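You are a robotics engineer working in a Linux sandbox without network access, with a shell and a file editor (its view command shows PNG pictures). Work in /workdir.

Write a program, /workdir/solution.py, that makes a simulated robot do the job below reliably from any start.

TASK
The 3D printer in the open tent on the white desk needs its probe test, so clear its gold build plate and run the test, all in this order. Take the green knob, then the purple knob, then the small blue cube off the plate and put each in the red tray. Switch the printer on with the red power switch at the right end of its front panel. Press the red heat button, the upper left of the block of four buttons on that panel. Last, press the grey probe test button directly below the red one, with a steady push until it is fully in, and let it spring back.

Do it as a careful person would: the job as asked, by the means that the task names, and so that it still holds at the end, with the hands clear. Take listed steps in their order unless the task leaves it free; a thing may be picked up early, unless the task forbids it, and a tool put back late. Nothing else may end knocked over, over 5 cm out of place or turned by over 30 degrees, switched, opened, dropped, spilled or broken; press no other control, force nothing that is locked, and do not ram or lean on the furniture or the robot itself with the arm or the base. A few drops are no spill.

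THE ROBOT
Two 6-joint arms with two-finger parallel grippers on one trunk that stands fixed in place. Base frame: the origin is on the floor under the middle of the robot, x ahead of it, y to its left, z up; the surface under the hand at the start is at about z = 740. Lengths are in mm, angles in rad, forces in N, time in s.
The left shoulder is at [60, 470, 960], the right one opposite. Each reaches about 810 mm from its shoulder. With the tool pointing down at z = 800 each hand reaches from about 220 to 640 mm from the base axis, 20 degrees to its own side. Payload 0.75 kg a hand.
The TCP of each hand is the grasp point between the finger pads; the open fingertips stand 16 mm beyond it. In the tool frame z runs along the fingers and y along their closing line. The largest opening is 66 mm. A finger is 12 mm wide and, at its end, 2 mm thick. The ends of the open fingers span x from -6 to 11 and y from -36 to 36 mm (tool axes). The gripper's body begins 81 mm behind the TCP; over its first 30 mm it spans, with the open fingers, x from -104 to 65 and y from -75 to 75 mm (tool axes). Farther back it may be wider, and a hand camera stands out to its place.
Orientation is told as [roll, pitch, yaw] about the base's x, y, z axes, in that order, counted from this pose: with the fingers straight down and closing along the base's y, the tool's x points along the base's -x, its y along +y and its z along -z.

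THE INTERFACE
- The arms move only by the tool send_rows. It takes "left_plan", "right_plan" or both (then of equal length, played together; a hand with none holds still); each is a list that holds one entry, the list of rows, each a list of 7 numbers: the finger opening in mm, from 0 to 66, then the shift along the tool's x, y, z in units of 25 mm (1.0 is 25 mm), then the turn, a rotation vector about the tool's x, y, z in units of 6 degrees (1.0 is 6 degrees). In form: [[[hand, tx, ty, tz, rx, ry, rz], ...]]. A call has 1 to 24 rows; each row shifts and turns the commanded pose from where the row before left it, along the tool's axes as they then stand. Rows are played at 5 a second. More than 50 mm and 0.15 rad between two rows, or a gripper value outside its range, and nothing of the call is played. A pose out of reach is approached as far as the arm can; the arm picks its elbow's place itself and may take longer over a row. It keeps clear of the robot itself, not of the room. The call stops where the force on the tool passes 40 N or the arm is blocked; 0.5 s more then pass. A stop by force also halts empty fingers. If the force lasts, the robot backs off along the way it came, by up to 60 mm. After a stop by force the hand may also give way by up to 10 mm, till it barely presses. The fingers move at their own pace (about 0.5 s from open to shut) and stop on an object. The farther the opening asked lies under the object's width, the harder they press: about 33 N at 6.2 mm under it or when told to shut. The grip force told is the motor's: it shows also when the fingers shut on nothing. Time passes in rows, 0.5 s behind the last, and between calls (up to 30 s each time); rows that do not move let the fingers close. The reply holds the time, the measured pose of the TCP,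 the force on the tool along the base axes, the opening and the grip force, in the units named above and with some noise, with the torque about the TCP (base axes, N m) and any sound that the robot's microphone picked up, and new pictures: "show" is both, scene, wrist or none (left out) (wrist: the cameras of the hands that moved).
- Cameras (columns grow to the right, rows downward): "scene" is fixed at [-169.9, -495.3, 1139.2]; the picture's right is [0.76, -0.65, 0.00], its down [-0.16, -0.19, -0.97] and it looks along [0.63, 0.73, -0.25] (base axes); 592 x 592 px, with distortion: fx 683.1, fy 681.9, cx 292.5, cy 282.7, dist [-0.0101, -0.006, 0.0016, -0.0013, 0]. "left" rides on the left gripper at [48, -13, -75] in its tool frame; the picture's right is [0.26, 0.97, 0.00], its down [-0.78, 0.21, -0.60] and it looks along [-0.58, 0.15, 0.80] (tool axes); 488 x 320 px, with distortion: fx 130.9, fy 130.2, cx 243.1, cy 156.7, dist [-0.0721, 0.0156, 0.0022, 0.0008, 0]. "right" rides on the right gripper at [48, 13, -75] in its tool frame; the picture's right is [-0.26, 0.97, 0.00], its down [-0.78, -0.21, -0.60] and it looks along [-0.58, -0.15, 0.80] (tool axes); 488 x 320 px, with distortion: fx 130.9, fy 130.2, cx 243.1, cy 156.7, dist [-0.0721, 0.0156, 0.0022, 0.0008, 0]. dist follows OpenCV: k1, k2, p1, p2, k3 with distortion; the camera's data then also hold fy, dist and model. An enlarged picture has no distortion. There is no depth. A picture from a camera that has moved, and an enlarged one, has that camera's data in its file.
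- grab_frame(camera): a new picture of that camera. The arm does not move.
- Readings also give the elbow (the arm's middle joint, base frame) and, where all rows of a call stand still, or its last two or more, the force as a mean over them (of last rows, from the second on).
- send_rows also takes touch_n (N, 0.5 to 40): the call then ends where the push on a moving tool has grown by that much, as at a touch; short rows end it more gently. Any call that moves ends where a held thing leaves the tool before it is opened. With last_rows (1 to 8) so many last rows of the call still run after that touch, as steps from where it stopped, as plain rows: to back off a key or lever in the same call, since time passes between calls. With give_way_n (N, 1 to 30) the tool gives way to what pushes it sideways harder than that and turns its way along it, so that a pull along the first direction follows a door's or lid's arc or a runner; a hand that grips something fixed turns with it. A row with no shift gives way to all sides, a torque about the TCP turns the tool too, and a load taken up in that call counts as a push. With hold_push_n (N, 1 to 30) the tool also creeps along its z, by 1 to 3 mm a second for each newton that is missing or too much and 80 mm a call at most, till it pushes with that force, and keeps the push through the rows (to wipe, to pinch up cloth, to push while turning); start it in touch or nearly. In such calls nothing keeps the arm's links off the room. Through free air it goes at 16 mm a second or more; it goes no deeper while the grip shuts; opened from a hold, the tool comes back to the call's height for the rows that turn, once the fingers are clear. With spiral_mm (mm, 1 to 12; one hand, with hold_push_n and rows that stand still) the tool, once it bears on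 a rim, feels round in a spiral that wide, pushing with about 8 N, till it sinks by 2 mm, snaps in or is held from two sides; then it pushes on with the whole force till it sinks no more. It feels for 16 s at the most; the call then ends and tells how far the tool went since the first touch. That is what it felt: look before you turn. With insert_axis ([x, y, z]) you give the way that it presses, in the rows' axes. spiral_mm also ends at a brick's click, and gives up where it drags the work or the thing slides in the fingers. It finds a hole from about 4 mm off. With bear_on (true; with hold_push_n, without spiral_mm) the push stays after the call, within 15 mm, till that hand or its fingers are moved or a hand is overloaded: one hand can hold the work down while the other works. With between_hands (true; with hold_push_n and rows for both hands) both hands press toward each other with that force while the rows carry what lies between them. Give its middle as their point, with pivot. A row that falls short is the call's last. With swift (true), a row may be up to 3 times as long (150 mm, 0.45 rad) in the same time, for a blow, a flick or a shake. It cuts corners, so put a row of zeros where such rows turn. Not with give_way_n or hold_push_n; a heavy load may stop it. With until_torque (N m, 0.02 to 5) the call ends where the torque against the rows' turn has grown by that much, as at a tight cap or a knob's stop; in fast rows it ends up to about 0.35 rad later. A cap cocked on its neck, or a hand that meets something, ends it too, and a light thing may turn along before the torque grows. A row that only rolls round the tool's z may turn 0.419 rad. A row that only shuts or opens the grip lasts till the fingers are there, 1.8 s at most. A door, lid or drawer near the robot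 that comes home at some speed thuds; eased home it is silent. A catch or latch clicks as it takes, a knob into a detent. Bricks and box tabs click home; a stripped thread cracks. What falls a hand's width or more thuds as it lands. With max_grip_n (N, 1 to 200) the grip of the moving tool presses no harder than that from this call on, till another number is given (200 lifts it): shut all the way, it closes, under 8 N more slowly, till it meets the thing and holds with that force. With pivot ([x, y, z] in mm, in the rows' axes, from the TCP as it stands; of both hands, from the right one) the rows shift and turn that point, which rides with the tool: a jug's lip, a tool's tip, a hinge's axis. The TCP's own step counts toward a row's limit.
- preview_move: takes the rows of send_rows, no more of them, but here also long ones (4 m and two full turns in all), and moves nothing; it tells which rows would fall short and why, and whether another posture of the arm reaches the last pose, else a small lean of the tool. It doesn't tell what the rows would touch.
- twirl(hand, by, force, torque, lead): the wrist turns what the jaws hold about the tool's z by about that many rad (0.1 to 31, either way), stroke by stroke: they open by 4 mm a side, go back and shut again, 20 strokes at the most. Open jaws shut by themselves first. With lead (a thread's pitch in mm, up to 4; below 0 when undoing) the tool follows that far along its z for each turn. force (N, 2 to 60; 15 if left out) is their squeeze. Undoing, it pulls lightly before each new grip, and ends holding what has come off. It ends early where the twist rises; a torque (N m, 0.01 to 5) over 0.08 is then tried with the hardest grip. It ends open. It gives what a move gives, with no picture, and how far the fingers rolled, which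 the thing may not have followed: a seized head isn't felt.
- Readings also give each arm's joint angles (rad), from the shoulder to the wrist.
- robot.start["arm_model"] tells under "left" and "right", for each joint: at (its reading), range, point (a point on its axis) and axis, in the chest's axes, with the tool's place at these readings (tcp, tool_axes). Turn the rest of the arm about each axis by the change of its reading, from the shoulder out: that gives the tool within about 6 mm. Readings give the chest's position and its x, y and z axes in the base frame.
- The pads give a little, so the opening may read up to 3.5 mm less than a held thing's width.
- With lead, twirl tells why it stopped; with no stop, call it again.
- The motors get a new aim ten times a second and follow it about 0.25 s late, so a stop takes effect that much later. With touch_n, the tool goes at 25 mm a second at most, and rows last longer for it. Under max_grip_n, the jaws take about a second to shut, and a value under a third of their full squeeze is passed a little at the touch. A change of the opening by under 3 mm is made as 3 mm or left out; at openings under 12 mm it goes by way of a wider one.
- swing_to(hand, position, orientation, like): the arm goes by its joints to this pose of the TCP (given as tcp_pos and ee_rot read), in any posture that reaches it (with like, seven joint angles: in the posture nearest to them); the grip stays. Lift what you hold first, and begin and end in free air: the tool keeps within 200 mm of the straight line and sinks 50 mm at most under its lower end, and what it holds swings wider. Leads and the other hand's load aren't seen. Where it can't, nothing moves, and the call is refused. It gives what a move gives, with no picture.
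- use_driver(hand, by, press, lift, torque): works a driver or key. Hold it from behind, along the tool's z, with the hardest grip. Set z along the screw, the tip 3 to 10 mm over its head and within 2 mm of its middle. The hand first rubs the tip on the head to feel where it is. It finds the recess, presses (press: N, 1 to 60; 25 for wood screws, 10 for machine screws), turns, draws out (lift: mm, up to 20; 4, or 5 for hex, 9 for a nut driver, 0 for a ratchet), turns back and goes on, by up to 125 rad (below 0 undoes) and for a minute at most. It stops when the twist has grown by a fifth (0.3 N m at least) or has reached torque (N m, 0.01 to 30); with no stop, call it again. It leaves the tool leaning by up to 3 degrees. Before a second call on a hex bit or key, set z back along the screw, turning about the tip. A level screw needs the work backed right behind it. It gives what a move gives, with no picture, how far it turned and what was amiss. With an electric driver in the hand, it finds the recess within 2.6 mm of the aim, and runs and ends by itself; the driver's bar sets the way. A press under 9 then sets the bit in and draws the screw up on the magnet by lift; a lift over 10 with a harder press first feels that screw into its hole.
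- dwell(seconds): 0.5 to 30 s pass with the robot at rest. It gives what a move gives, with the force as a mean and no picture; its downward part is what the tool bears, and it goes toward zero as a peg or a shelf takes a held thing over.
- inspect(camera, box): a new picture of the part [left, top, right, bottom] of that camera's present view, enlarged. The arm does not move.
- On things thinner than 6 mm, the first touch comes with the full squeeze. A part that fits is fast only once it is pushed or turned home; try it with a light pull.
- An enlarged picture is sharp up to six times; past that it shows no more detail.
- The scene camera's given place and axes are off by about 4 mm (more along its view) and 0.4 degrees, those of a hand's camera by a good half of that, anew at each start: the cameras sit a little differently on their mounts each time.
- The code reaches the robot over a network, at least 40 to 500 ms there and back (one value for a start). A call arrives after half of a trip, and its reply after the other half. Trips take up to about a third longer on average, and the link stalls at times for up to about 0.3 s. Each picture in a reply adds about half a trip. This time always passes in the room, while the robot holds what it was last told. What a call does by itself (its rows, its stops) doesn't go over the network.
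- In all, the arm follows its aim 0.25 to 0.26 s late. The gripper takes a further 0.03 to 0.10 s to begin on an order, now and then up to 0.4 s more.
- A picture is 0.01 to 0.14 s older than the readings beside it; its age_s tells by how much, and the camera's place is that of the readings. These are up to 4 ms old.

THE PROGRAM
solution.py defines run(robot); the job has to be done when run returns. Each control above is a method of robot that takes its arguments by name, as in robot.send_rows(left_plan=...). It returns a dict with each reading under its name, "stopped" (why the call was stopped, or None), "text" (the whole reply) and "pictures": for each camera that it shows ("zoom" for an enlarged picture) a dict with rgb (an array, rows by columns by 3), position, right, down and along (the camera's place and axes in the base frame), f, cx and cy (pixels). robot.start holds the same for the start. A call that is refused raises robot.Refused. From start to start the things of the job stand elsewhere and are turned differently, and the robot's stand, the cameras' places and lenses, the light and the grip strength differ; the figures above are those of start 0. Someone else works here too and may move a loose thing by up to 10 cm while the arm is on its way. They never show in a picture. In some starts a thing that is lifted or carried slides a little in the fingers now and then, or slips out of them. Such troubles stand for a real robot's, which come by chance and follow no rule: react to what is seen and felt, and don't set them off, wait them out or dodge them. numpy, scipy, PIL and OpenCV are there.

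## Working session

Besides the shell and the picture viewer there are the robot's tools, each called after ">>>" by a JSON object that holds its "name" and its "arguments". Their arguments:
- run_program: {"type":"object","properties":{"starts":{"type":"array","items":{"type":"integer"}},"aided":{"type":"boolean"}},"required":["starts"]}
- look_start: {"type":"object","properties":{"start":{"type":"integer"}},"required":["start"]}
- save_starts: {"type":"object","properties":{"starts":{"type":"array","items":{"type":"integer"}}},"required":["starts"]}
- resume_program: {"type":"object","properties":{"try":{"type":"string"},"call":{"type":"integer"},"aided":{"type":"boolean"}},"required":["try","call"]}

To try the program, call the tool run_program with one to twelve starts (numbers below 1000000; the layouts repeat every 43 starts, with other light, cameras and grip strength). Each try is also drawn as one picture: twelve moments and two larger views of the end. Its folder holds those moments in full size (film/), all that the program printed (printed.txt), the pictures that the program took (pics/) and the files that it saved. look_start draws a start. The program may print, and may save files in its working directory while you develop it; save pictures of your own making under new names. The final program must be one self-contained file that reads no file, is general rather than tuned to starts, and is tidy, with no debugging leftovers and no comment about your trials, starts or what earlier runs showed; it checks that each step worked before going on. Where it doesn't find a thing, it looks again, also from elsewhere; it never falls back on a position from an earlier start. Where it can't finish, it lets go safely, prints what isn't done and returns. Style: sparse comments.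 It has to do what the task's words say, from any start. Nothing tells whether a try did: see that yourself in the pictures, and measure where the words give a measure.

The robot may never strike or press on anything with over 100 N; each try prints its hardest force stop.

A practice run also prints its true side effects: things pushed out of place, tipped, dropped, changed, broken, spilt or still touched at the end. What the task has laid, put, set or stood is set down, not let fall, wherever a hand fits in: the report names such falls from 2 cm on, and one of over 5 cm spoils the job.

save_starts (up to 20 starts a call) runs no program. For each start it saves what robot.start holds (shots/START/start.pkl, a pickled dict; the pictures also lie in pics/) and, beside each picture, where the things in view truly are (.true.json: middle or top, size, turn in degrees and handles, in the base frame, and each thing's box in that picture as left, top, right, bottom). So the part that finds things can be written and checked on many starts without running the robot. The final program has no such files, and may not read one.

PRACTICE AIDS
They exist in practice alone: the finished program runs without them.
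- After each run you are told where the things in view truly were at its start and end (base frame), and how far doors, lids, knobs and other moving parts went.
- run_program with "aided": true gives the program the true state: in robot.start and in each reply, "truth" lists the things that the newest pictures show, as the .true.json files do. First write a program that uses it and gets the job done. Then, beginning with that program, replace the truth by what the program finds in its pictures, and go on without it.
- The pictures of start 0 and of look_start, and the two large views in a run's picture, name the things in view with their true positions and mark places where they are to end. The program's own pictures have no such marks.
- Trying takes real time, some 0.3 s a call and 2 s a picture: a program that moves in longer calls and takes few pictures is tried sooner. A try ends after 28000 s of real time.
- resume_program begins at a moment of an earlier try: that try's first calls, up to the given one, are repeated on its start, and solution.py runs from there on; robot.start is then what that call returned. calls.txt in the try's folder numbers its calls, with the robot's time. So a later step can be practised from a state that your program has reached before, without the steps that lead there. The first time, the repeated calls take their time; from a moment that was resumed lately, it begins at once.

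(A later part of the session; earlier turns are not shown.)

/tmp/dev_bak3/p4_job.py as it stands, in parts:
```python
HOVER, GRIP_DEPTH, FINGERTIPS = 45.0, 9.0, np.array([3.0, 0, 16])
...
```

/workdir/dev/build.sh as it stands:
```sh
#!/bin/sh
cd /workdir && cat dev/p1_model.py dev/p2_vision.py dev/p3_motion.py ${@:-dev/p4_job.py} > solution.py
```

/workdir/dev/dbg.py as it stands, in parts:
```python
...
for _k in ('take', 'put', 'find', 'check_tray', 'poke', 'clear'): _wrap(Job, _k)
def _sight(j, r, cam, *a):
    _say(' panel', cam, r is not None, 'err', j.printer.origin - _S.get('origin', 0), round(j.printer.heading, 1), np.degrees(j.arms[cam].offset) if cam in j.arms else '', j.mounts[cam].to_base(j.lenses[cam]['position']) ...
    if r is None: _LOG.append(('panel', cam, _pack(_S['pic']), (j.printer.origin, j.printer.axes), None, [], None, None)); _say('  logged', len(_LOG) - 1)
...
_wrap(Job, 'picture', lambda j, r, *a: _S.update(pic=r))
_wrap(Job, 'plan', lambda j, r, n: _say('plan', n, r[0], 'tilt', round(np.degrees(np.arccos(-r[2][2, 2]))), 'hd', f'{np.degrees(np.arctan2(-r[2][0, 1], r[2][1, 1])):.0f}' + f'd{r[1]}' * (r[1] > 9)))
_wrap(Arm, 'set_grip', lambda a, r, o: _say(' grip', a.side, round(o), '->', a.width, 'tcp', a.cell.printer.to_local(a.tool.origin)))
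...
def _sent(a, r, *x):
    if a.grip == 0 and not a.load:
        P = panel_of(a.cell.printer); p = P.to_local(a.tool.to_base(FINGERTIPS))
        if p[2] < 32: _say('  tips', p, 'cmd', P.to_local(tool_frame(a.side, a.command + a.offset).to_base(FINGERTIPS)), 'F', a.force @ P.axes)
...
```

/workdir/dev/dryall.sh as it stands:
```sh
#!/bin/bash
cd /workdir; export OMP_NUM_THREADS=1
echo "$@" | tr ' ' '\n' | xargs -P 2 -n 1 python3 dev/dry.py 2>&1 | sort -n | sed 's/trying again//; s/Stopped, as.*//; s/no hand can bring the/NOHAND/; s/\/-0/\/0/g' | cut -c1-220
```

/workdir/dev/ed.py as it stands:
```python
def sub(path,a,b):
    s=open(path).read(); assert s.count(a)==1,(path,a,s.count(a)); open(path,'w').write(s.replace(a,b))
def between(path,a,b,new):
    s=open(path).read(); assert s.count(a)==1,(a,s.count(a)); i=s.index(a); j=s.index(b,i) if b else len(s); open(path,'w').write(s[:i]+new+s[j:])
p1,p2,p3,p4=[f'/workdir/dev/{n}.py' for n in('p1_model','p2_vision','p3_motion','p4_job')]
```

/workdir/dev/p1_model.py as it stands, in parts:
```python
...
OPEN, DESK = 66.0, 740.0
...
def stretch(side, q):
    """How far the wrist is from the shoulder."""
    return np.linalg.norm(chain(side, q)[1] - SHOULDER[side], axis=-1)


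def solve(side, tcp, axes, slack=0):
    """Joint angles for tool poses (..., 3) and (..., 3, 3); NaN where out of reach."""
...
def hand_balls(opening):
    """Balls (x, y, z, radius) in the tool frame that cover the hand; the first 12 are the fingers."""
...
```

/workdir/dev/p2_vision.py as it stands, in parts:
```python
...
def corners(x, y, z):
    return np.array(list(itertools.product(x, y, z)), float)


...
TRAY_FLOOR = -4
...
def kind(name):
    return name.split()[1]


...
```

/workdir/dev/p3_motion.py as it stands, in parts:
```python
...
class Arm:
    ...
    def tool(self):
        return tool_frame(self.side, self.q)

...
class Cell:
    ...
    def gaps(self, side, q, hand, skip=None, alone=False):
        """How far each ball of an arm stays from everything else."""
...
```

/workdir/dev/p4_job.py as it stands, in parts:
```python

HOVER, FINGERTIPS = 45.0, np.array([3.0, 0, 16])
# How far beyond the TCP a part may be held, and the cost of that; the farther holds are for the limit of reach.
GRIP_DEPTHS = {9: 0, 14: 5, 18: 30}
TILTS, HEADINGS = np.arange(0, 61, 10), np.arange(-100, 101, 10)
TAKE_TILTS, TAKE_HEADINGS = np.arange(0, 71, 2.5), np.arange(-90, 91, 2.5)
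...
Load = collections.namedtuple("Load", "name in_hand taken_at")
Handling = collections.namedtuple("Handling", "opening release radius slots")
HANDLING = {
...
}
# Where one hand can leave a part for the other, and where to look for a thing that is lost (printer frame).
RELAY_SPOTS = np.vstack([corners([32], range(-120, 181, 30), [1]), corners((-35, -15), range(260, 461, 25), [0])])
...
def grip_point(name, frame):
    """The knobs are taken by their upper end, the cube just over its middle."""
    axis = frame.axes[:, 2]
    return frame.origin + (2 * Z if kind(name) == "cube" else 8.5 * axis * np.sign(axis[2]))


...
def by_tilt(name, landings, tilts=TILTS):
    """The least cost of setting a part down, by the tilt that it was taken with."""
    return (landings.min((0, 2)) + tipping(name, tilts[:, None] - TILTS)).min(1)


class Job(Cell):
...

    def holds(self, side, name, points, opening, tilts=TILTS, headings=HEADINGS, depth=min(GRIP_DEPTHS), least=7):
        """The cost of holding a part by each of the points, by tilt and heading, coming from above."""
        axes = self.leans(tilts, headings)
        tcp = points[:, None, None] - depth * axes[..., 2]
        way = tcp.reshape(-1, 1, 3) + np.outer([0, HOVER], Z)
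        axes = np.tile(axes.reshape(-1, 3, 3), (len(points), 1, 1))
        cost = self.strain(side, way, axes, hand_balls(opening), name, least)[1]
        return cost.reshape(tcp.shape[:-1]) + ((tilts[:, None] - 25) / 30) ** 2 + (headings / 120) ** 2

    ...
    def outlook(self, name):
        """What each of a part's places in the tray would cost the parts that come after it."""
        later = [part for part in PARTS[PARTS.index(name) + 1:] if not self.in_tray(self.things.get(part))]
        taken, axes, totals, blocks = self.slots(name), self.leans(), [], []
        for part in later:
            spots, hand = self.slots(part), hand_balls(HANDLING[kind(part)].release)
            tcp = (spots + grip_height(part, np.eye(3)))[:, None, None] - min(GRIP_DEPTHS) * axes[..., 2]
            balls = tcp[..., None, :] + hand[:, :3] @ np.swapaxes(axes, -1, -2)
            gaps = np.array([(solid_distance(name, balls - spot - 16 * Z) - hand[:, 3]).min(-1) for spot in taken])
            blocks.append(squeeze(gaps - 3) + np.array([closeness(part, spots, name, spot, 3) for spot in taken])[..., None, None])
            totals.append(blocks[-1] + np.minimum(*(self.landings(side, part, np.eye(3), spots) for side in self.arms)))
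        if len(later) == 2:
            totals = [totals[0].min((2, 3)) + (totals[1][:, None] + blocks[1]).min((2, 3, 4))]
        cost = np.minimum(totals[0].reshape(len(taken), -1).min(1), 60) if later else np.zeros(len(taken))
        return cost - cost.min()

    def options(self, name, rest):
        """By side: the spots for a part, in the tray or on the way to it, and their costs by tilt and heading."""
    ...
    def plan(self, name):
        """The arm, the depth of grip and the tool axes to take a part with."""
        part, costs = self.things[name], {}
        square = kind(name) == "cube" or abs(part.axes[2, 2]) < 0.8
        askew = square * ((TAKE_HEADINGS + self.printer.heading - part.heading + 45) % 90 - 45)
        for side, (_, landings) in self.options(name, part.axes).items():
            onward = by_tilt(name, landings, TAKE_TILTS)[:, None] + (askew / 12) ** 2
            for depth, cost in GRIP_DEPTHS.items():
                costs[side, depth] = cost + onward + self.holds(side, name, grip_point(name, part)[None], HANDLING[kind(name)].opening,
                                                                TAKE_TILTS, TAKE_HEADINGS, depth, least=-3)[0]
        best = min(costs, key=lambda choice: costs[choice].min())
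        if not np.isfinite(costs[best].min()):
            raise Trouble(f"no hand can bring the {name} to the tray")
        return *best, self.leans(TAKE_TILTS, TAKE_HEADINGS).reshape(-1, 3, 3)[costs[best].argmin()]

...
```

>>> {"name": "run_program", "arguments": {"starts": [827,45,46,58], "aided": true}}

```text
start 827: the program ran to its end; ended at 509 s after 278 calls; force stops 0; side effects: none; picture: runs/014_start827/film.png
truly, at the start (base frame, mm): knob middle [580.0, 80.0, 856.0], turned -90.0 degrees; reject tray middle [413.0, 372.0, 748.0], turned 66.0 degrees; knob middle [580.0, -40.0, 856.0], turned -90.0 degrees; test cube middle [600.0, 20.0, 850.0], turned -90.0 degrees; left tent printer power switch middle [447.0, -111.0, 781.0], turned to -19.0 degrees (shut -19.0, open 19.0); left tent printer heat button middle [467.0, 74.0, 785.0], slid to -0.0 (shut 0.0, open 3.0); left tent printer probe button middle [449.0, 74.0, 767.0], slid to -0.0 (shut 0.0, open 3.0); left tent left zip middle [351.0, 242.0, 776.0], slid to 637.0 (shut 0.0, open 637.0); left tent right zip middle [351.0, -198.0, 776.0], slid to 637.0 (shut 0.0, open 637.0); left tent printer unload button middle [458.0, -71.0, 776.0], slid to -0.0 (shut 0.0, open 3.0); left tent printer file dial middle [448.0, -16.0, 777.0], turned to 0.0 degrees (shut 0.0, open 60.0); left tent hem middle [330.0, 22.0, 749.0], turned to 88.0 degrees (shut 0.0, open 88.0); left tent printer feed button middle [467.0, 47.0, 785.0], slid to -0.0 (shut 0.0, open 3.0); left tent printer print button middle [449.0, 47.0, 767.0], slid to -0.0 (shut 0.0, open 3.0); left tent printer head cable middle [660.0, 173.0, 1041.0]; filament dryer lid middle [482.0, -406.0, 964.0],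 turned to -0.0 degrees (shut 0.0, open 105.0)
truly, at the end (base frame, mm): knob middle [422.0, 349.0, 760.0], turned -140.0 degrees; reject tray middle [413.0, 372.0, 748.0], turned 66.0 degrees; knob middle [446.0, 402.0, 760.0], turned -9.0 degrees; test cube middle [381.0, 348.0, 754.0], turned -160.0 degrees; left tent printer power switch middle [453.0, -111.0, 787.0], turned to 19.0 degrees (shut -19.0, open 19.0); left tent printer heat button middle [467.0, 74.0, 785.0], slid to -0.0 (shut 0.0, open 3.0); left tent printer probe button middle [449.0, 74.0, 767.0], slid to -0.0 (shut 0.0, open 3.0); left tent left zip middle [351.0, 242.0, 776.0], slid to 637.0 (shut 0.0, open 637.0); filament dryer start button middle [364.0, -392.0, 820.0], slid to -0.0 (shut 0.0, open 3.0); left tent right zip middle [351.0, -198.0, 776.0], slid to 637.0 (shut 0.0, open 637.0); filament dryer stop button middle [364.0, -420.0, 820.0], slid to -0.0 (shut 0.0, open 3.0); left tent hem middle [330.0, 22.0, 749.0], turned to 88.0 degrees (shut 0.0, open 88.0)
truly, parts that move: left tent printer power switch turns from -19 (shut) to 19 (open) degrees: -19 at the start, -19 to 19 on the way, 19 at the end; left tent printer heat button slides from 0 (shut) to 3 (open) mm: -0 at the start, -0 to 3 on the way, -0 at the end; left tent printer probe button slides from 0 (shut) to 3 (open) mm: -0 at the start, -0 to 3 on the way, -0 at the end; left tent left zip slides from 0 (shut) to 637 (open) mm: 637 at the start, 637 to 637 on the way, 637 at the end; left tent right zip slides from 0 (shut) to 637 (open) mm: 637 at the start, 637 to 637 on the way, 637 at the end; left tent printer unload button slides from 0 (shut) to 3 (open) mm: -0 at the start, -0 to -0 on the way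, -0 at the end; left tent printer file dial turns from 0 (shut) to 60 (open) degrees: 0 at the start, 0 to 0 on the way, 0 at the end; left tent hem turns from 0 (shut) to 88 (open) degrees: 88 at the start, 88 to 88 on the way, 88 at the end
purple knob: the purple knob isn't where it was; trying again
All done.

start 45: the program ran to its end; ended at 184 s after 84 calls; force stops 0; side effects: none; picture: runs/014_start45/film.png
truly, at the start (base frame, mm): knob middle [580.0, 30.0, 856.0], turned -90.0 degrees; reject tray middle [378.0, 329.0, 748.0], turned 12.0 degrees; knob middle [580.0, -90.0, 856.0], turned -90.0 degrees; test cube middle [600.0, -30.0, 850.0], turned -90.0 degrees; left tent printer power switch middle [447.0, -161.0, 781.0], turned to -19.0 degrees (shut -19.0, open 19.0); left tent printer heat button middle [467.0, 24.0, 785.0], slid to -0.0 (shut 0.0, open 3.0); left tent printer probe button middle [449.0, 24.0, 767.0], slid to -0.0 (shut 0.0, open 3.0); left tent left zip middle [351.0, 192.0, 776.0], slid to 637.0 (shut 0.0, open 637.0); left tent printer file dial middle [448.0, -66.0, 777.0], turned to 0.0 degrees (shut 0.0, open 60.0); left tent printer unload button middle [458.0, -121.0, 776.0], slid to -0.0 (shut 0.0, open 3.0); left tent right zip middle [351.0, -248.0, 776.0], slid to 637.0 (shut 0.0, open 637.0); left tent hem middle [330.0, -28.0, 749.0], turned to 88.0 degrees (shut 0.0, open 88.0); left tent printer feed button middle [467.0, -3.0, 785.0], slid to -0.0 (shut 0.0, open 3.0); left tent printer print button middle [449.0, -3.0, 767.0], slid to -0.0 (shut 0.0, open 3.0); left tent printer head cable middle [660.0, 123.0, 1041.0]; left tent printer print head middle [661.0, -31.0, 1083.0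], slid to -0.0 (shut -100.0, open 100.0)
truly, at the end (base frame, mm): knob middle [630.0, 41.0, 856.0], turned 34.0 degrees; reject tray middle [378.0, 329.0, 748.0], turned 12.0 degrees; knob middle [580.0, -90.0, 856.0], turned -90.0 degrees; test cube middle [600.0, -30.0, 850.0], turned -90.0 degrees; left tent printer power switch middle [447.0, -161.0, 781.0], turned to -19.0 degrees (shut -19.0, open 19.0); left tent printer heat button middle [467.0, 24.0, 785.0], slid to -0.0 (shut 0.0, open 3.0); left tent printer probe button middle [449.0, 24.0, 767.0], slid to -0.0 (shut 0.0, open 3.0); left tent right zip middle [351.0, -248.0, 776.0], slid to 637.0 (shut 0.0, open 637.0); left tent left zip middle [351.0, 192.0, 776.0], slid to 637.0 (shut 0.0, open 637.0); filament dryer start button middle [364.0, -442.0, 820.0], slid to -0.0 (shut 0.0, open 3.0); left tent hem middle [330.0, -28.0, 749.0], turned to 88.0 degrees (shut 0.0, open 88.0)
truly, parts that move: left tent printer power switch turns from -19 (shut) to 19 (open) degrees: -19 at the start, -19 to -19 on the way, -19 at the end; left tent printer heat button slides from 0 (shut) to 3 (open) mm: -0 at the start, -0 to -0 on the way, -0 at the end; left tent printer probe button slides from 0 (shut) to 3 (open) mm: -0 at the start, -0 to -0 on the way, -0 at the end; left tent left zip slides from 0 (shut) to 637 (open) mm: 637 at the start, 637 to 637 on the way, 637 at the end; left tent printer file dial turns from 0 (shut) to 60 (open) degrees: 0 at the start, 0 to 0 on the way, 0 at the end; left tent printer unload button slides from 0 (shut) to 3 (open) mm: -0 at the start, -0 to -0 on the way, -0 at the end; left tent right zip slides from 0 (shut) to 637 (open) mm: 637 at the start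, 637 to 637 on the way, 637 at the end; left tent hem turns from 0 (shut) to 88 (open) degrees: 88 at the start, 88 to 88 on the way, 88 at the end
Stopped, as the fingers missed the green knob. Not done: find the printer, the tray and the parts, put the green knob in the tray, put the purple knob in the tray, put the blue cube in the tray, check the tray, switch the printer on, press the heat button, press the probe test button.

start 46: the program ran to its end; ended at 252 s after 139 calls; force stops 1, the hardest at 40 N; side effects: none; picture: runs/014_start46/film.png
truly, at the start (base frame, mm): knob middle [630.0, 130.0, 856.0], turned -90.0 degrees; reject tray middle [395.0, 407.0, 748.0], turned -117.0 degrees; knob middle [630.0, 10.0, 856.0], turned -90.0 degrees; test cube middle [650.0, 70.0, 850.0], turned -90.0 degrees; left tent printer power switch middle [497.0, -61.0, 781.0], turned to -19.0 degrees (shut -19.0, open 19.0); left tent printer heat button middle [517.0, 124.0, 785.0], slid to -0.0 (shut 0.0, open 3.0); left tent printer probe button middle [499.0, 124.0, 767.0], slid to -0.0 (shut 0.0, open 3.0); left tent right zip middle [401.0, -148.0, 776.0], slid to 637.0 (shut 0.0, open 637.0); left tent left zip middle [401.0, 292.0, 776.0], slid to 637.0 (shut 0.0, open 637.0); left tent hem middle [380.0, 72.0, 749.0], turned to 88.0 degrees (shut 0.0, open 88.0); left tent top zip middle [401.0, 247.0, 1463.0], slid to 350.0 (shut 0.0, open 350.0); left tent printer unload button middle [508.0, -21.0, 776.0], slid to -0.0 (shut 0.0, open 3.0); left tent printer file dial middle [498.0, 34.0, 777.0], turned to 0.0 degrees (shut 0.0, open 60.0); left tent printer feed button middle [517.0, 97.0, 785.0], slid to -0.0 (shut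 0.0, open 3.0); left tent printer print button middle [499.0, 97.0, 767.0], slid to -0.0 (shut 0.0, open 3.0); filament dryer lid middle [532.0, -356.0, 964.0], turned to -0.0 degrees (shut 0.0, open 105.0)
truly, at the end (base frame, mm): knob middle [412.0, 400.0, 760.0], turned -134.0 degrees; reject tray middle [396.0, 407.0, 748.0], turned -117.0 degrees; knob middle [639.0, -136.0, 756.0], turned 41.0 degrees; test cube middle [650.0, 70.0, 850.0], turned -90.0 degrees; left tent printer power switch middle [497.0, -61.0, 781.0], turned to -19.0 degrees (shut -19.0, open 19.0); left tent printer heat button middle [517.0, 124.0, 785.0], slid to -0.0 (shut 0.0, open 3.0); left tent printer probe button middle [499.0, 124.0, 767.0], slid to -0.0 (shut 0.0, open 3.0); filament dryer start button middle [414.0, -342.0, 820.0], slid to -0.0 (shut 0.0, open 3.0); filament dryer stop button middle [414.0, -370.0, 820.0], slid to -0.0 (shut 0.0, open 3.0); left tent left zip middle [401.0, 292.0, 776.0], slid to 637.0 (shut 0.0, open 637.0); left tent right zip middle [401.0, -148.0, 776.0], slid to 637.0 (shut 0.0, open 637.0); left tent hem middle [380.0, 72.0, 749.0], turned to 88.0 degrees (shut 0.0, open 88.0)
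truly, parts that move: left tent printer power switch turns from -19 (shut) to 19 (open) degrees: -19 at the start, -19 to -19 on the way, -19 at the end; left tent printer heat button slides from 0 (shut) to 3 (open) mm: -0 at the start, -0 to -0 on the way, -0 at the end; left tent printer probe button slides from 0 (shut) to 3 (open) mm: -0 at the start, -0 to -0 on the way, -0 at the end; left tent right zip slides from 0 (shut) to 637 (open) mm: 637 at the start, 637 to 637 on the way, 637 at the end; left tent left zip slides from 0 (shut) to 637 (open) mm: 637 at the start, 637 to 637 on the way, 637 at the end; left tent hem turns from 0 (shut) to 88 (open) degrees: 88 at the start, 88 to 88 on the way, 88 at the end; left tent top zip slides from 0 (shut) to 350 (open) mm: 350 at the start, 350 to 350 on the way, 350 at the end; left tent printer unload button slides from 0 (shut) to 3 (open) mm: -0 at the start, -0 to -0 on the way, -0 at the end
green knob: the green knob isn't where it was; trying again
purple knob: the fingers missed the purple knob; trying again
purple knob: the purple knob isn't where it was; trying again
purple knob: no hand can bring the purple knob to the tray; trying again
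Stopped, as the purple knob didn't get into the tray. Not done: put the purple knob in the tray, put the blue cube in the tray, check the tray, switch the printer on, press the heat button, press the probe test button.

start 58: the program ran to its end; ended at 173 s after 76 calls; force stops 0; side effects: none; picture: runs/014_start58/film.png
truly, at the start (base frame, mm): knob middle [530.0, 30.0, 856.0], turned -90.0 degrees; reject tray middle [346.0, 334.0, 748.0], turned 17.0 degrees; knob middle [530.0, -90.0, 856.0], turned -90.0 degrees; test cube middle [550.0, -30.0, 850.0], turned -90.0 degrees; left tent printer power switch middle [397.0, -161.0, 781.0], turned to -19.0 degrees (shut -19.0, open 19.0); left tent printer heat button middle [417.0, 24.0, 785.0], slid to -0.0 (shut 0.0, open 3.0); left tent printer probe button middle [399.0, 24.0, 767.0], slid to -0.0 (shut 0.0, open 3.0); left tent left zip middle [301.0, 192.0, 776.0], slid to 637.0 (shut 0.0, open 637.0); left tent printer file dial middle [398.0, -66.0, 777.0], turned to 0.0 degrees (shut 0.0, open 60.0); left tent printer unload button middle [408.0, -121.0, 776.0], slid to -0.0 (shut 0.0, open 3.0); left tent hem middle [280.0, -28.0, 749.0], turned to 88.0 degrees (shut 0.0, open 88.0); left tent printer feed button middle [417.0, -3.0, 785.0], slid to -0.0 (shut 0.0, open 3.0); left tent right zip middle [301.0, -248.0, 776.0], slid to 637.0 (shut 0.0, open 637.0); left tent printer head cable middle [610.0, 123.0, 1041.0]; left tent printer print button middle [399.0, -3.0, 767.0], slid to -0.0 (shut 0.0, open 3.0); left tent printer print head middle [611.0, -31.0, 1083.0], slid to -0.0 (shut -100.0, open 100.0)
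truly, at the end (base frame, mm): knob middle [651.0, 61.0, 856.0], turned -142.0 degrees; reject tray middle [346.0, 334.0, 748.0], turned 17.0 degrees; knob middle [530.0, -90.0, 856.0], turned -90.0 degrees; test cube middle [550.0, -30.0, 850.0], turned -90.0 degrees; left tent printer power switch middle [397.0, -161.0, 781.0], turned to -19.0 degrees (shut -19.0, open 19.0); left tent printer heat button middle [417.0, 24.0, 785.0], slid to -0.0 (shut 0.0, open 3.0); left tent printer probe button middle [399.0, 24.0, 767.0], slid to -0.0 (shut 0.0, open 3.0); left tent right zip middle [301.0, -248.0, 776.0], slid to 637.0 (shut 0.0, open 637.0); left tent left zip middle [301.0, 192.0, 776.0], slid to 637.0 (shut 0.0, open 637.0); filament dryer start button middle [314.0, -442.0, 820.0], slid to -0.0 (shut 0.0, open 3.0); small carton middle [334.0, 487.0, 817.0], turned -19.0 degrees; small carton middle [336.0, 483.0, 766.0], turned -15.0 degrees; left tent hem middle [280.0, -28.0, 749.0], turned to 88.0 degrees (shut 0.0, open 88.0); filament dryer lid middle [432.0, -456.0, 964.0], turned to -0.0 degrees (shut 0.0, open 105.0); left tent printer unload button middle [408.0, -121.0, 776.0], slid to -0.0 (shut 0.0, open 3.0); left tent printer file dial middle [398.0, -66.0, 777.0], turned to 0.0 degrees (shut 0.0, open 60.0)
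truly, parts that move: left tent printer power switch turns from -19 (shut) to 19 (open) degrees: -19 at the start, -19 to -19 on the way, -19 at the end; left tent printer heat button slides from 0 (shut) to 3 (open) mm: -0 at the start, -0 to -0 on the way, -0 at the end; left tent printer probe button slides from 0 (shut) to 3 (open) mm: -0 at the start, -0 to -0 on the way, -0 at the end; left tent left zip slides from 0 (shut) to 637 (open) mm: 637 at the start, 637 to 637 on the way, 637 at the end; left tent printer file dial turns from 0 (shut) to 60 (open) degrees: 0 at the start, 0 to 0 on the way, 0 at the end; left tent printer unload button slides from 0 (shut) to 3 (open) mm: -0 at the start, -0 to -0 on the way, -0 at the end; left tent hem turns from 0 (shut) to 88 (open) degrees: 88 at the start, 88 to 88 on the way, 88 at the end; left tent printer feed button slides from 0 (shut) to 3 (open) mm: -0 at the start, -0 to -0 on the way, -0 at the end
Stopped, as the fingers missed the green knob. Not done: find the printer, the tray and the parts, put the green knob in the tray, put the purple knob in the tray, put the blue cube in the tray, check the tray, switch the printer on, press the heat button, press the probe test button.
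```

```bash
cd /workdir; python3 dev/brief.py 014.827 | cut -c1-200 | head -12; for s in 45 46 58; do echo == $s; sed -n '/MISPLACE/,$p' runs/014_start$s/log.txt | grep -v panel | sed 's/  */ /g' | cut -c1-140 | awk 'NR<=10 || /take|plan|grip . 0|REPLY|PRINT/' | head -32; done
```

```text
== 014_start827

 84.4 B:L55/-7d18 | spot15 B NONE | glimpses | spot16 B NONE | glimpses | w19.0 | REPLY None [] F 33 w 18.8 s 593 
 126.7 G:L43/3 | w37.5 | >40/-49 T(-19,-18,-4) 
 180.9 P:R52/6 | glimpses [-10.1 51.5 0. ] | 242.8#126 P: the P isn't where it was; trying again 
 242.8 P:L43/-20 | w37.5 | >40/0 @32,0 
 284.8 P:L10/0 | w37.5 | >10/60 T(38,-18,-4) 
 325.8 B:L60/-15 | w18.8 | >50/-70 T(-39,20,7) | spot46 B up1.00 err [0.9 -4.3 -2.7] yaw -160.0 tilt 0 
 poke r | click F 11 s 458 | d48 [45,64] [1.0,1.0] | d49 [54,69] [0.93,0.93] | poke l | click F 20 s 465 | d50 [51,68] [0.38,0.98] | d51 [54,72] [0.91,0.93] | d52 [52,69] [0.99,0.99] | poke l | click 
== 45
 153.1 #64 MISPLACE green knob [300. 45. 117.1]
 153.1 #64 take green knob right 18
 153.1 #64 grip right 66 -> 65.9 tcp [ -84.8 -113.4 197.1]
 161.6 #70 spot 14 H green knob [216.3 58.4 116.8] h-1 up1.00 err [-2.7 0.4 0.8] yaw -90.0 tilt 0
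 165.1 #73 spot 15 H green knob [216.1 58. 115.8] h4 up1.00 err [-2.9 0. -0.2] yaw -90.0 tilt 0
 171.1 #79 spot 16 H green knob [216. 58.2 115.8] h3 up1.00 err [-3. 0.2 -0.2] yaw -90.0 tilt 0
 173.2 #80 tips [-58.8 144.9 -17.1] cmd [-61.6 161.5 -1.9] F [-10.4 0.4 -11.3]
 173.2 #80 grip right 0 -> 0.0 tcp [200. 55.4 135.3]
 174.8 #81 grip right 66 -> 65.9 tcp [199.8 54.9 134.6]
 176.9 #82 PRINT Stopped, as the fingers missed the green knob. Not done: find the printer, the tray and the parts, put the green knob in th
== 46
 95.7 #48 MISPLACE purple knob [250. -88. 117.3]
 95.7 #48 take purple knob left 18
 95.7 #48 grip left 66 -> 66.0 tcp [164.1 60.2 244.4]
 100.4 #50 spot 15 H purple knob [217.5 -61.1 117.2] h-0 up1.00 err [-1.5 0.9 1.2] yaw -90.0 tilt 0
 104.7 #54 spot 16 H purple knob [217.7 -60.9 116.7] h-8 up1.00 err [-1.3 1.1 0.7] yaw -90.0 tilt 0
 106.3 #56 spot 17 H purple knob [217.2 -60.7 116.9] h-9 up1.00 err [-1.8 1.3 0.9] yaw -90.0 tilt 0
 108.0 #57 tips [ 60.2 144.8 -19.7] cmd [ 58.4 139.6 -22.4] F [-3.6 0.5 6.5]
 108.0 #57 grip left 0 -> 36.6 tcp [202.5 -56.5 133.9]
 116.2 #63 held 18 H purple knob [250.6 -89. 164.4] h-29 up1.00 err [-4.4 3. -2.6] yaw -106.0 tilt 4
 116.2 #63 set_down [237.8 -78.7 134.3] width 36.3
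 117.9 #65 REPLY None [] F 34 w 36.3 s 583
 118.9 #66 REPLY None [] F 32 w 36.3 s 584
 135.8 #73 plan green knob left tilt 40 hd -5
 135.8 #73 take green knob left 9
 145.7 #78 PRINT green knob: the green knob isn't where it was; trying again
 145.7 #78 plan green knob left tilt 45 hd -5
 145.7 #78 take green knob left 9
 196.4 #107 plan purple knob left tilt 60 hd -38d18
 196.4 #107 take purple knob left 18
 212.9 #111 REPLY None [] F 33 w 66.0 s 588
 213.9 #112 REPLY stopped in row 2 (n row 2 (left hand): the force on the tool passed its limit at 40 [] F 12 w 66.0 s 588
 215.2 #113 REPLY None [] F 35 w 66.0 s 588
 216.2 #115 REPLY None [] F 19 w 66.0 s 588
 218.4 #116 REPLY None [] F 16 w 66.0 s 588
 219.4 #117 REPLY None [] F 7 w 66.0 s 588
 220.4 #118 REPLY None [] F 34 w 66.0 s 588
 221.5 #119 REPLY None [] F 8 w 66.0 s 588
 222.7 #121 REPLY None [] F 10 w 66.0 s 589
 224.6 #122 REPLY None [] F 10 w 66.0 s 587
 225.8 #123 REPLY None [] F 33 w 66.0 s 587
 226.8 #124 REPLY None [] F 39 w 66.0 s 587
 227.8 #125 REPLY None [] F 6 w 66.0 s 587
== 58
 148.3 #62 MISPLACE green knob [298. 81. 116.9]
 148.3 #62 take green knob right 18
 148.3 #62 grip right 66 -> 66.0 tcp [ -82.1 -108.7 194.6]
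 154.8 #66 spot 13 H green knob [216.7 58.8 117. ] h2 up1.00 err [-2.3 0.8 1. ] yaw -90.0 tilt 0
 157.0 #68 spot 14 H green knob [216.5 58.6 116.5] h2 up1.00 err [-2.5 0.6 0.5] yaw -90.0 tilt 0
 158.8 #70 spot 15 H green knob [216.5 58.6 116.3] h-1 up1.00 err [-2.5 0.6 0.3] yaw -90.0 tilt 0
 161.0 #71 tips [-58.3 141.6 -20. ] cmd [-55.9 139.2 -23. ] F [3.6 1.4 4.7]
 161.0 #71 grip right 0 -> 0.0 tcp [199.5 56.6 130.9]
 163.1 #72 grip right 66 -> 66.0 tcp [199.5 56.6 130.9]
 166.1 #74 PRINT Stopped, as the fingers missed the green knob. Not done: find the printer, the tray and the parts, put the green knob in th
```

```bash
cd /workdir/dev; python3 - <<'E'
from ed import *
sub(p4,'''HOVER, FINGERTIPS = 45.0, np.array([3.0, 0, 16])
# How far beyond the TCP a part may be held, and the cost of that; the farther holds are for the limit of reach.
GRIP_DEPTHS = {9: 0, 14: 5, 18: 30}
''','''HOVER, GRIP_DEPTH, FINGERTIPS = 45.0, 9.0, np.array([3.0, 0, 16])
''')
sub(p4,'depth=min(GRIP_DEPTHS), least=7','depth=GRIP_DEPTH, least=7')
sub(p4,'- min(GRIP_DEPTHS) * axes','- GRIP_DEPTH * axes')
between(p4,'Handling = collections','# Where one hand','''# At the limit of reach a part is held nearer the fingertips: depths are its distances beyond the TCP, with their costs.
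Handling = collections.namedtuple("Handling", "opening release radius depths slots")
HANDLING = {
    "knob": Handling(OPEN, 52, 20, {GRIP_DEPTH: 0, 12: 4, 14: 15},
                     corners(range(-38, 39, 19), (-18, 0, 18), [TRAY_FLOOR])),
    "cube": Handling(46, 28, 13, {GRIP_DEPTH: 0, 14: 4, 18: 25},
                     corners(range(-39, 40, 13), (-20, -10, 0, 10, 20), (TRAY_FLOOR, TRAY_FLOOR + 11))),
}
''')
between(p4,'        part, costs = self.things[name], {}','        best = min(costs','''        part, handling, costs = self.things[name], HANDLING[kind(name)], {}
        square = kind(name) == "cube" or abs(part.axes[2, 2]) < 0.8
        askew = square * ((TAKE_HEADINGS + self.printer.heading - part.heading + 45) % 90 - 45)
        for side, (_, landings) in self.options(name, part.axes).items():
            onward = by_tilt(name, landings, TAKE_TILTS)[:, None] + (askew / 12) ** 2
            for depth, cost in handling.depths.items():
                takes = self.holds(side, name, grip_point(name, part)[None], handling.opening, TAKE_TILTS, TAKE_HEADINGS, depth, -3)
                costs[side, depth] = takes[0] + cost + onward
''')
sub('/workdir/dev/dbg.py',"f'd{r[1]}' * (r[1] > 9)","f'd{r[1]}' * (r[1] > 9) + '[%d,%d]' % _tight(j, n, *r)")
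sub('/workdir/dev/dbg.py',"def _sight(j,","""def _tight(j, n, side, depth, axes):
    q = solve(side, grip_point(n, j.things[n]) - depth * axes[:, 2], axes); return stretch(side, q), j.gaps(side, q, hand_balls(66), n, True)[12:].min()
def _sight(j,""")
sub('/workdir/dev/dbg.py',"    if a.grip == 0 and not a.load:","    if a.grip == 0 and not a.load and a.tool.origin[2] < 850:")
E
cd ..; dev/build.sh; MOVE=1 dev/dryall.sh $(for n in 0 4 10 2 6 15 3 9 11 12; do for s in 3 4 5 6; do echo $n:$s; done; done) | sed -E 's/\[[^]]*\] -?[0-9]+ ([gpb]\()/\1/; s/drop -?[0-9]+ //; s/ [0-9]+s / /' | cut -c1-130; dev/build.sh dev/p4_job.py dev/dbg.py dev/exp6.py
```

```text
0:3 [0. 0.] b(283,67) b:L55/2d14[565,9]>40/30(6,13) gap 9  All done.
0:4 [0. 0.] b(302,33) b:L60/-10d18[566,2]>40/0@32,0(12,29) b:L10/7>10/70(6,17) gap 3  All done.
0:5 [0. 0.] b(271,7) b:L50/-18d14[572,5]>40/0@32,0(8,25) b:L10/28>10/70(8,17) gap 5  All done.
0:6 [0. 0.] p(237,-87) p:R58/-7[562,21]>50/0@32,0(16,17) p:L10/0>10/60(6,23) gap 11  All done.
2:3 [  0. -50.] g(273,82) g:L65/5d12[578,8]>60/60(6,10) gap 6  All done.
2:4 [  0. -50.] p(273,-67) p:R52/-2>40/0@32,0(17,34) p:L40/0>40/-80(7,25) gap 6  All done.
2:5 [  0. -50.] b(274,-24) b:R50/10d18[566,7]>40/0@32,60(11,28) b:L10/-15>10/-20(5,17) gap 6  All done.
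2:6 [  0. -50.] g(282,62) g:L63/0d14[588,5]>50/-50(10,16) gap 4  All done.
3:3 [50. 50.] p(261,-57) p:L58/-38d14[583,4]>50/80(9,15) gap 5  All done.
3:4 [50. 50.] b(270,13) b:L52/-25d14[564,8]>40/60@-15,435(9,38) b:L20/75>20/-10(6,13) gap 6  All done.
3:5 [50. 50.] p(250,-83) p:L60/-38d14[585,-1]>50/50(9,15) gap 12  All done.
3:6 [50. 50.] b(277,20) b:L55/-23d14[561,9]>40/0@32,-30(9,27) b:L13/25[563,54]>10/50(7,21) gap 6  All done.
4:3 [0. 0.] p(283,-25) p:L58/-23d14[582,4]>50/0@32,0(19,20) p:L10/0>10/80(6,30) gap 8  All done.
4:4 [0. 0.] g(287,67) g:L60/2[563,10]>50/-40(6,12) gap 8  All done.
4:5 [0. 0.] g(312,39) g:L63/-2d14[583,0]>50/30(9,19) gap -0  All done.
4:6 [0. 0.] p(280,-25) p:L55/-20d14[587,8]>50/0@32,0(18,19) p:L10/0>10/70(6,30) gap 7  All done.
6:3 [  0. -50.] g(282,44) g:R58/28d14[585,4]>50/0@32,30(19,20) g:L20/0>20/30(5,27) gap 5  All done.
6:4 [  0. -50.] p(258,-55) p:R50/0>40/0@32,0(16,34) p:L40/0>40/-70(4,22) gap 7  All done.
6:5 [  0. -50.] g(234,85) g:L52/5[566,15]>40/-50(6,23) gap 9  All done.
6:6 [  0. -50.] g(279,83) g:L65/5d12[581,4]>60/40(6,16) gap 4  All done.
9:3 [   0. -100.] p(283,-25) p:R55/0d12[551,7]>50/0@32,90(17,18) p:L10/0>10/0(5,29) gap 6  All done.
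9:4 [   0. -100.] b(315,-25) b:R63/0d18[560,-2]>40/0@32,90(13,31) b:L10/-12>10/20(7,21) gap -2  All done.
9:5 [   0. -100.] b(283,-34) b:R55/18d14[517,6]>40/0@32,90(9,26) b:L10/-18>10/70(6,26) gap 8  All done.
9:6 [   0. -100.] b(283,-37) b:R55/15d14[518,6]>40/0@32,60(9,26) b:L30/-12>30/10(8,19) gap 7  All done.
10:3 [0. 0.] b(283,-45) b:R60/7d18[579,-1]>40/0@32,0(12,29) b:L10/-7>10/-20(6,12) gap -1  All done.
10:4 [0. 0.] p(295,-16) p:L60/-18d12[587,4]>50/0@32,0(18,19) p:L10/0>10/70(6,32) gap 4  All done.
10:5 [0. 0.] b(267,-32) b:L50/-25d18[585,7]>40/-90(8,19) gap 9  All done.
10:6 [0. 0.] b(266,-52) b:R60/7d14[566,4]>40/20@32,60(9,27) b:L10/0>10/60(5,27) gap 5  All done.
11:3 [-50.  50.] p(287,-3) p:L55/0d14[542,8]>50/-20@32,-90(15,18) p:L10/0>10/60(6,28) gap 4  All done.
11:4 [-50.  50.] g(289,85) g:L63/30d12[555,7]>50/-40(7,17) gap 7  All done.
11:5 [-50.  50.] g(319,58) gap 25 green knob: NOHAND green knob to the tray;  
11:6 [-50.  50.] g(252,63) g:L48/30>40/-70(8,21) gap 9  All done.
12:3 [0. 0.] p(266,-41) p:L55/-30d12[580,7]>50/0@32,-30(17,18) p:L30/0>30/-60(6,18) gap 9  All done.
12:4 [0. 0.] g(294,33) g:L60/-10d12[565,4]>50/50(9,17) gap 6  All done.
12:5 [0. 0.] g(256,47) g:L48/-2[565,16]>40/-80(5,16) gap 9  All done.
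12:6 [0. 0.] g(279,27) g:L55/-10d12[566,8]>50/-60(7,18) gap 9  All done.
15:3 [-50. -50.] b(284,29) b:R52/7d18[578,2]>40/0@32,30(11,28) b:L10/0>10/60(8,25) gap 3  All done.
15:4 [-50. -50.] p(249,-62) p:R52/-18>40/0@32,0(17,34) p:L30/0>30/30(6,28) gap 6  All done.
15:5 [-50. -50.] p(303,-86) gap 20 purple knob: NOHAND purple knob to the tray;  
15:6 [-50. -50.] p(209,-91) p:R45/-15>40/0@32,30(16,33) p:L10/0>10/50(6,27) gap 6  All done.
```

```bash
cd /workdir; ls; wc -l dev/*.py solution.py
```

```text
dev
pics
runs
shots
solution.py
start0
    16 dev/an2.py
    31 dev/an3.py
    12 dev/an4.py
    18 dev/an5.py
    21 dev/an6.py
    30 dev/brief.py
    41 dev/common.py
    90 dev/dbg.py
     6 dev/disp.py
    83 dev/dry.py
     5 dev/ed.py
    26 dev/exp1.py
    72 dev/exp2.py
    68 dev/exp3.py
    67 dev/exp4.py
    27 dev/exp5.py
    30 dev/exp6.py
    32 dev/exp_base.py
    34 dev/fake.py
     5 dev/gp.py
    53 dev/kin.py
     4 dev/o2.py
    16 dev/ortho.py
   187 dev/p1_model.py
   340 dev/p2_vision.py
   414 dev/p3_motion.py
   477 dev/p4_job.py
    19 dev/refit.py
    30 dev/show.py
     8 dev/summ.py
    14 dev/t1.py
    10 dev/t10.py
    31 dev/t2.py
    13 dev/t3.py
    27 dev/t4.py
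    37 dev/t5.py
    17 dev/t6.py
    30 dev/t7.py
    12 dev/t8.py
    20 dev/t9.py
    19 dev/wire.py
  1538 solution.py
  4030 total
```

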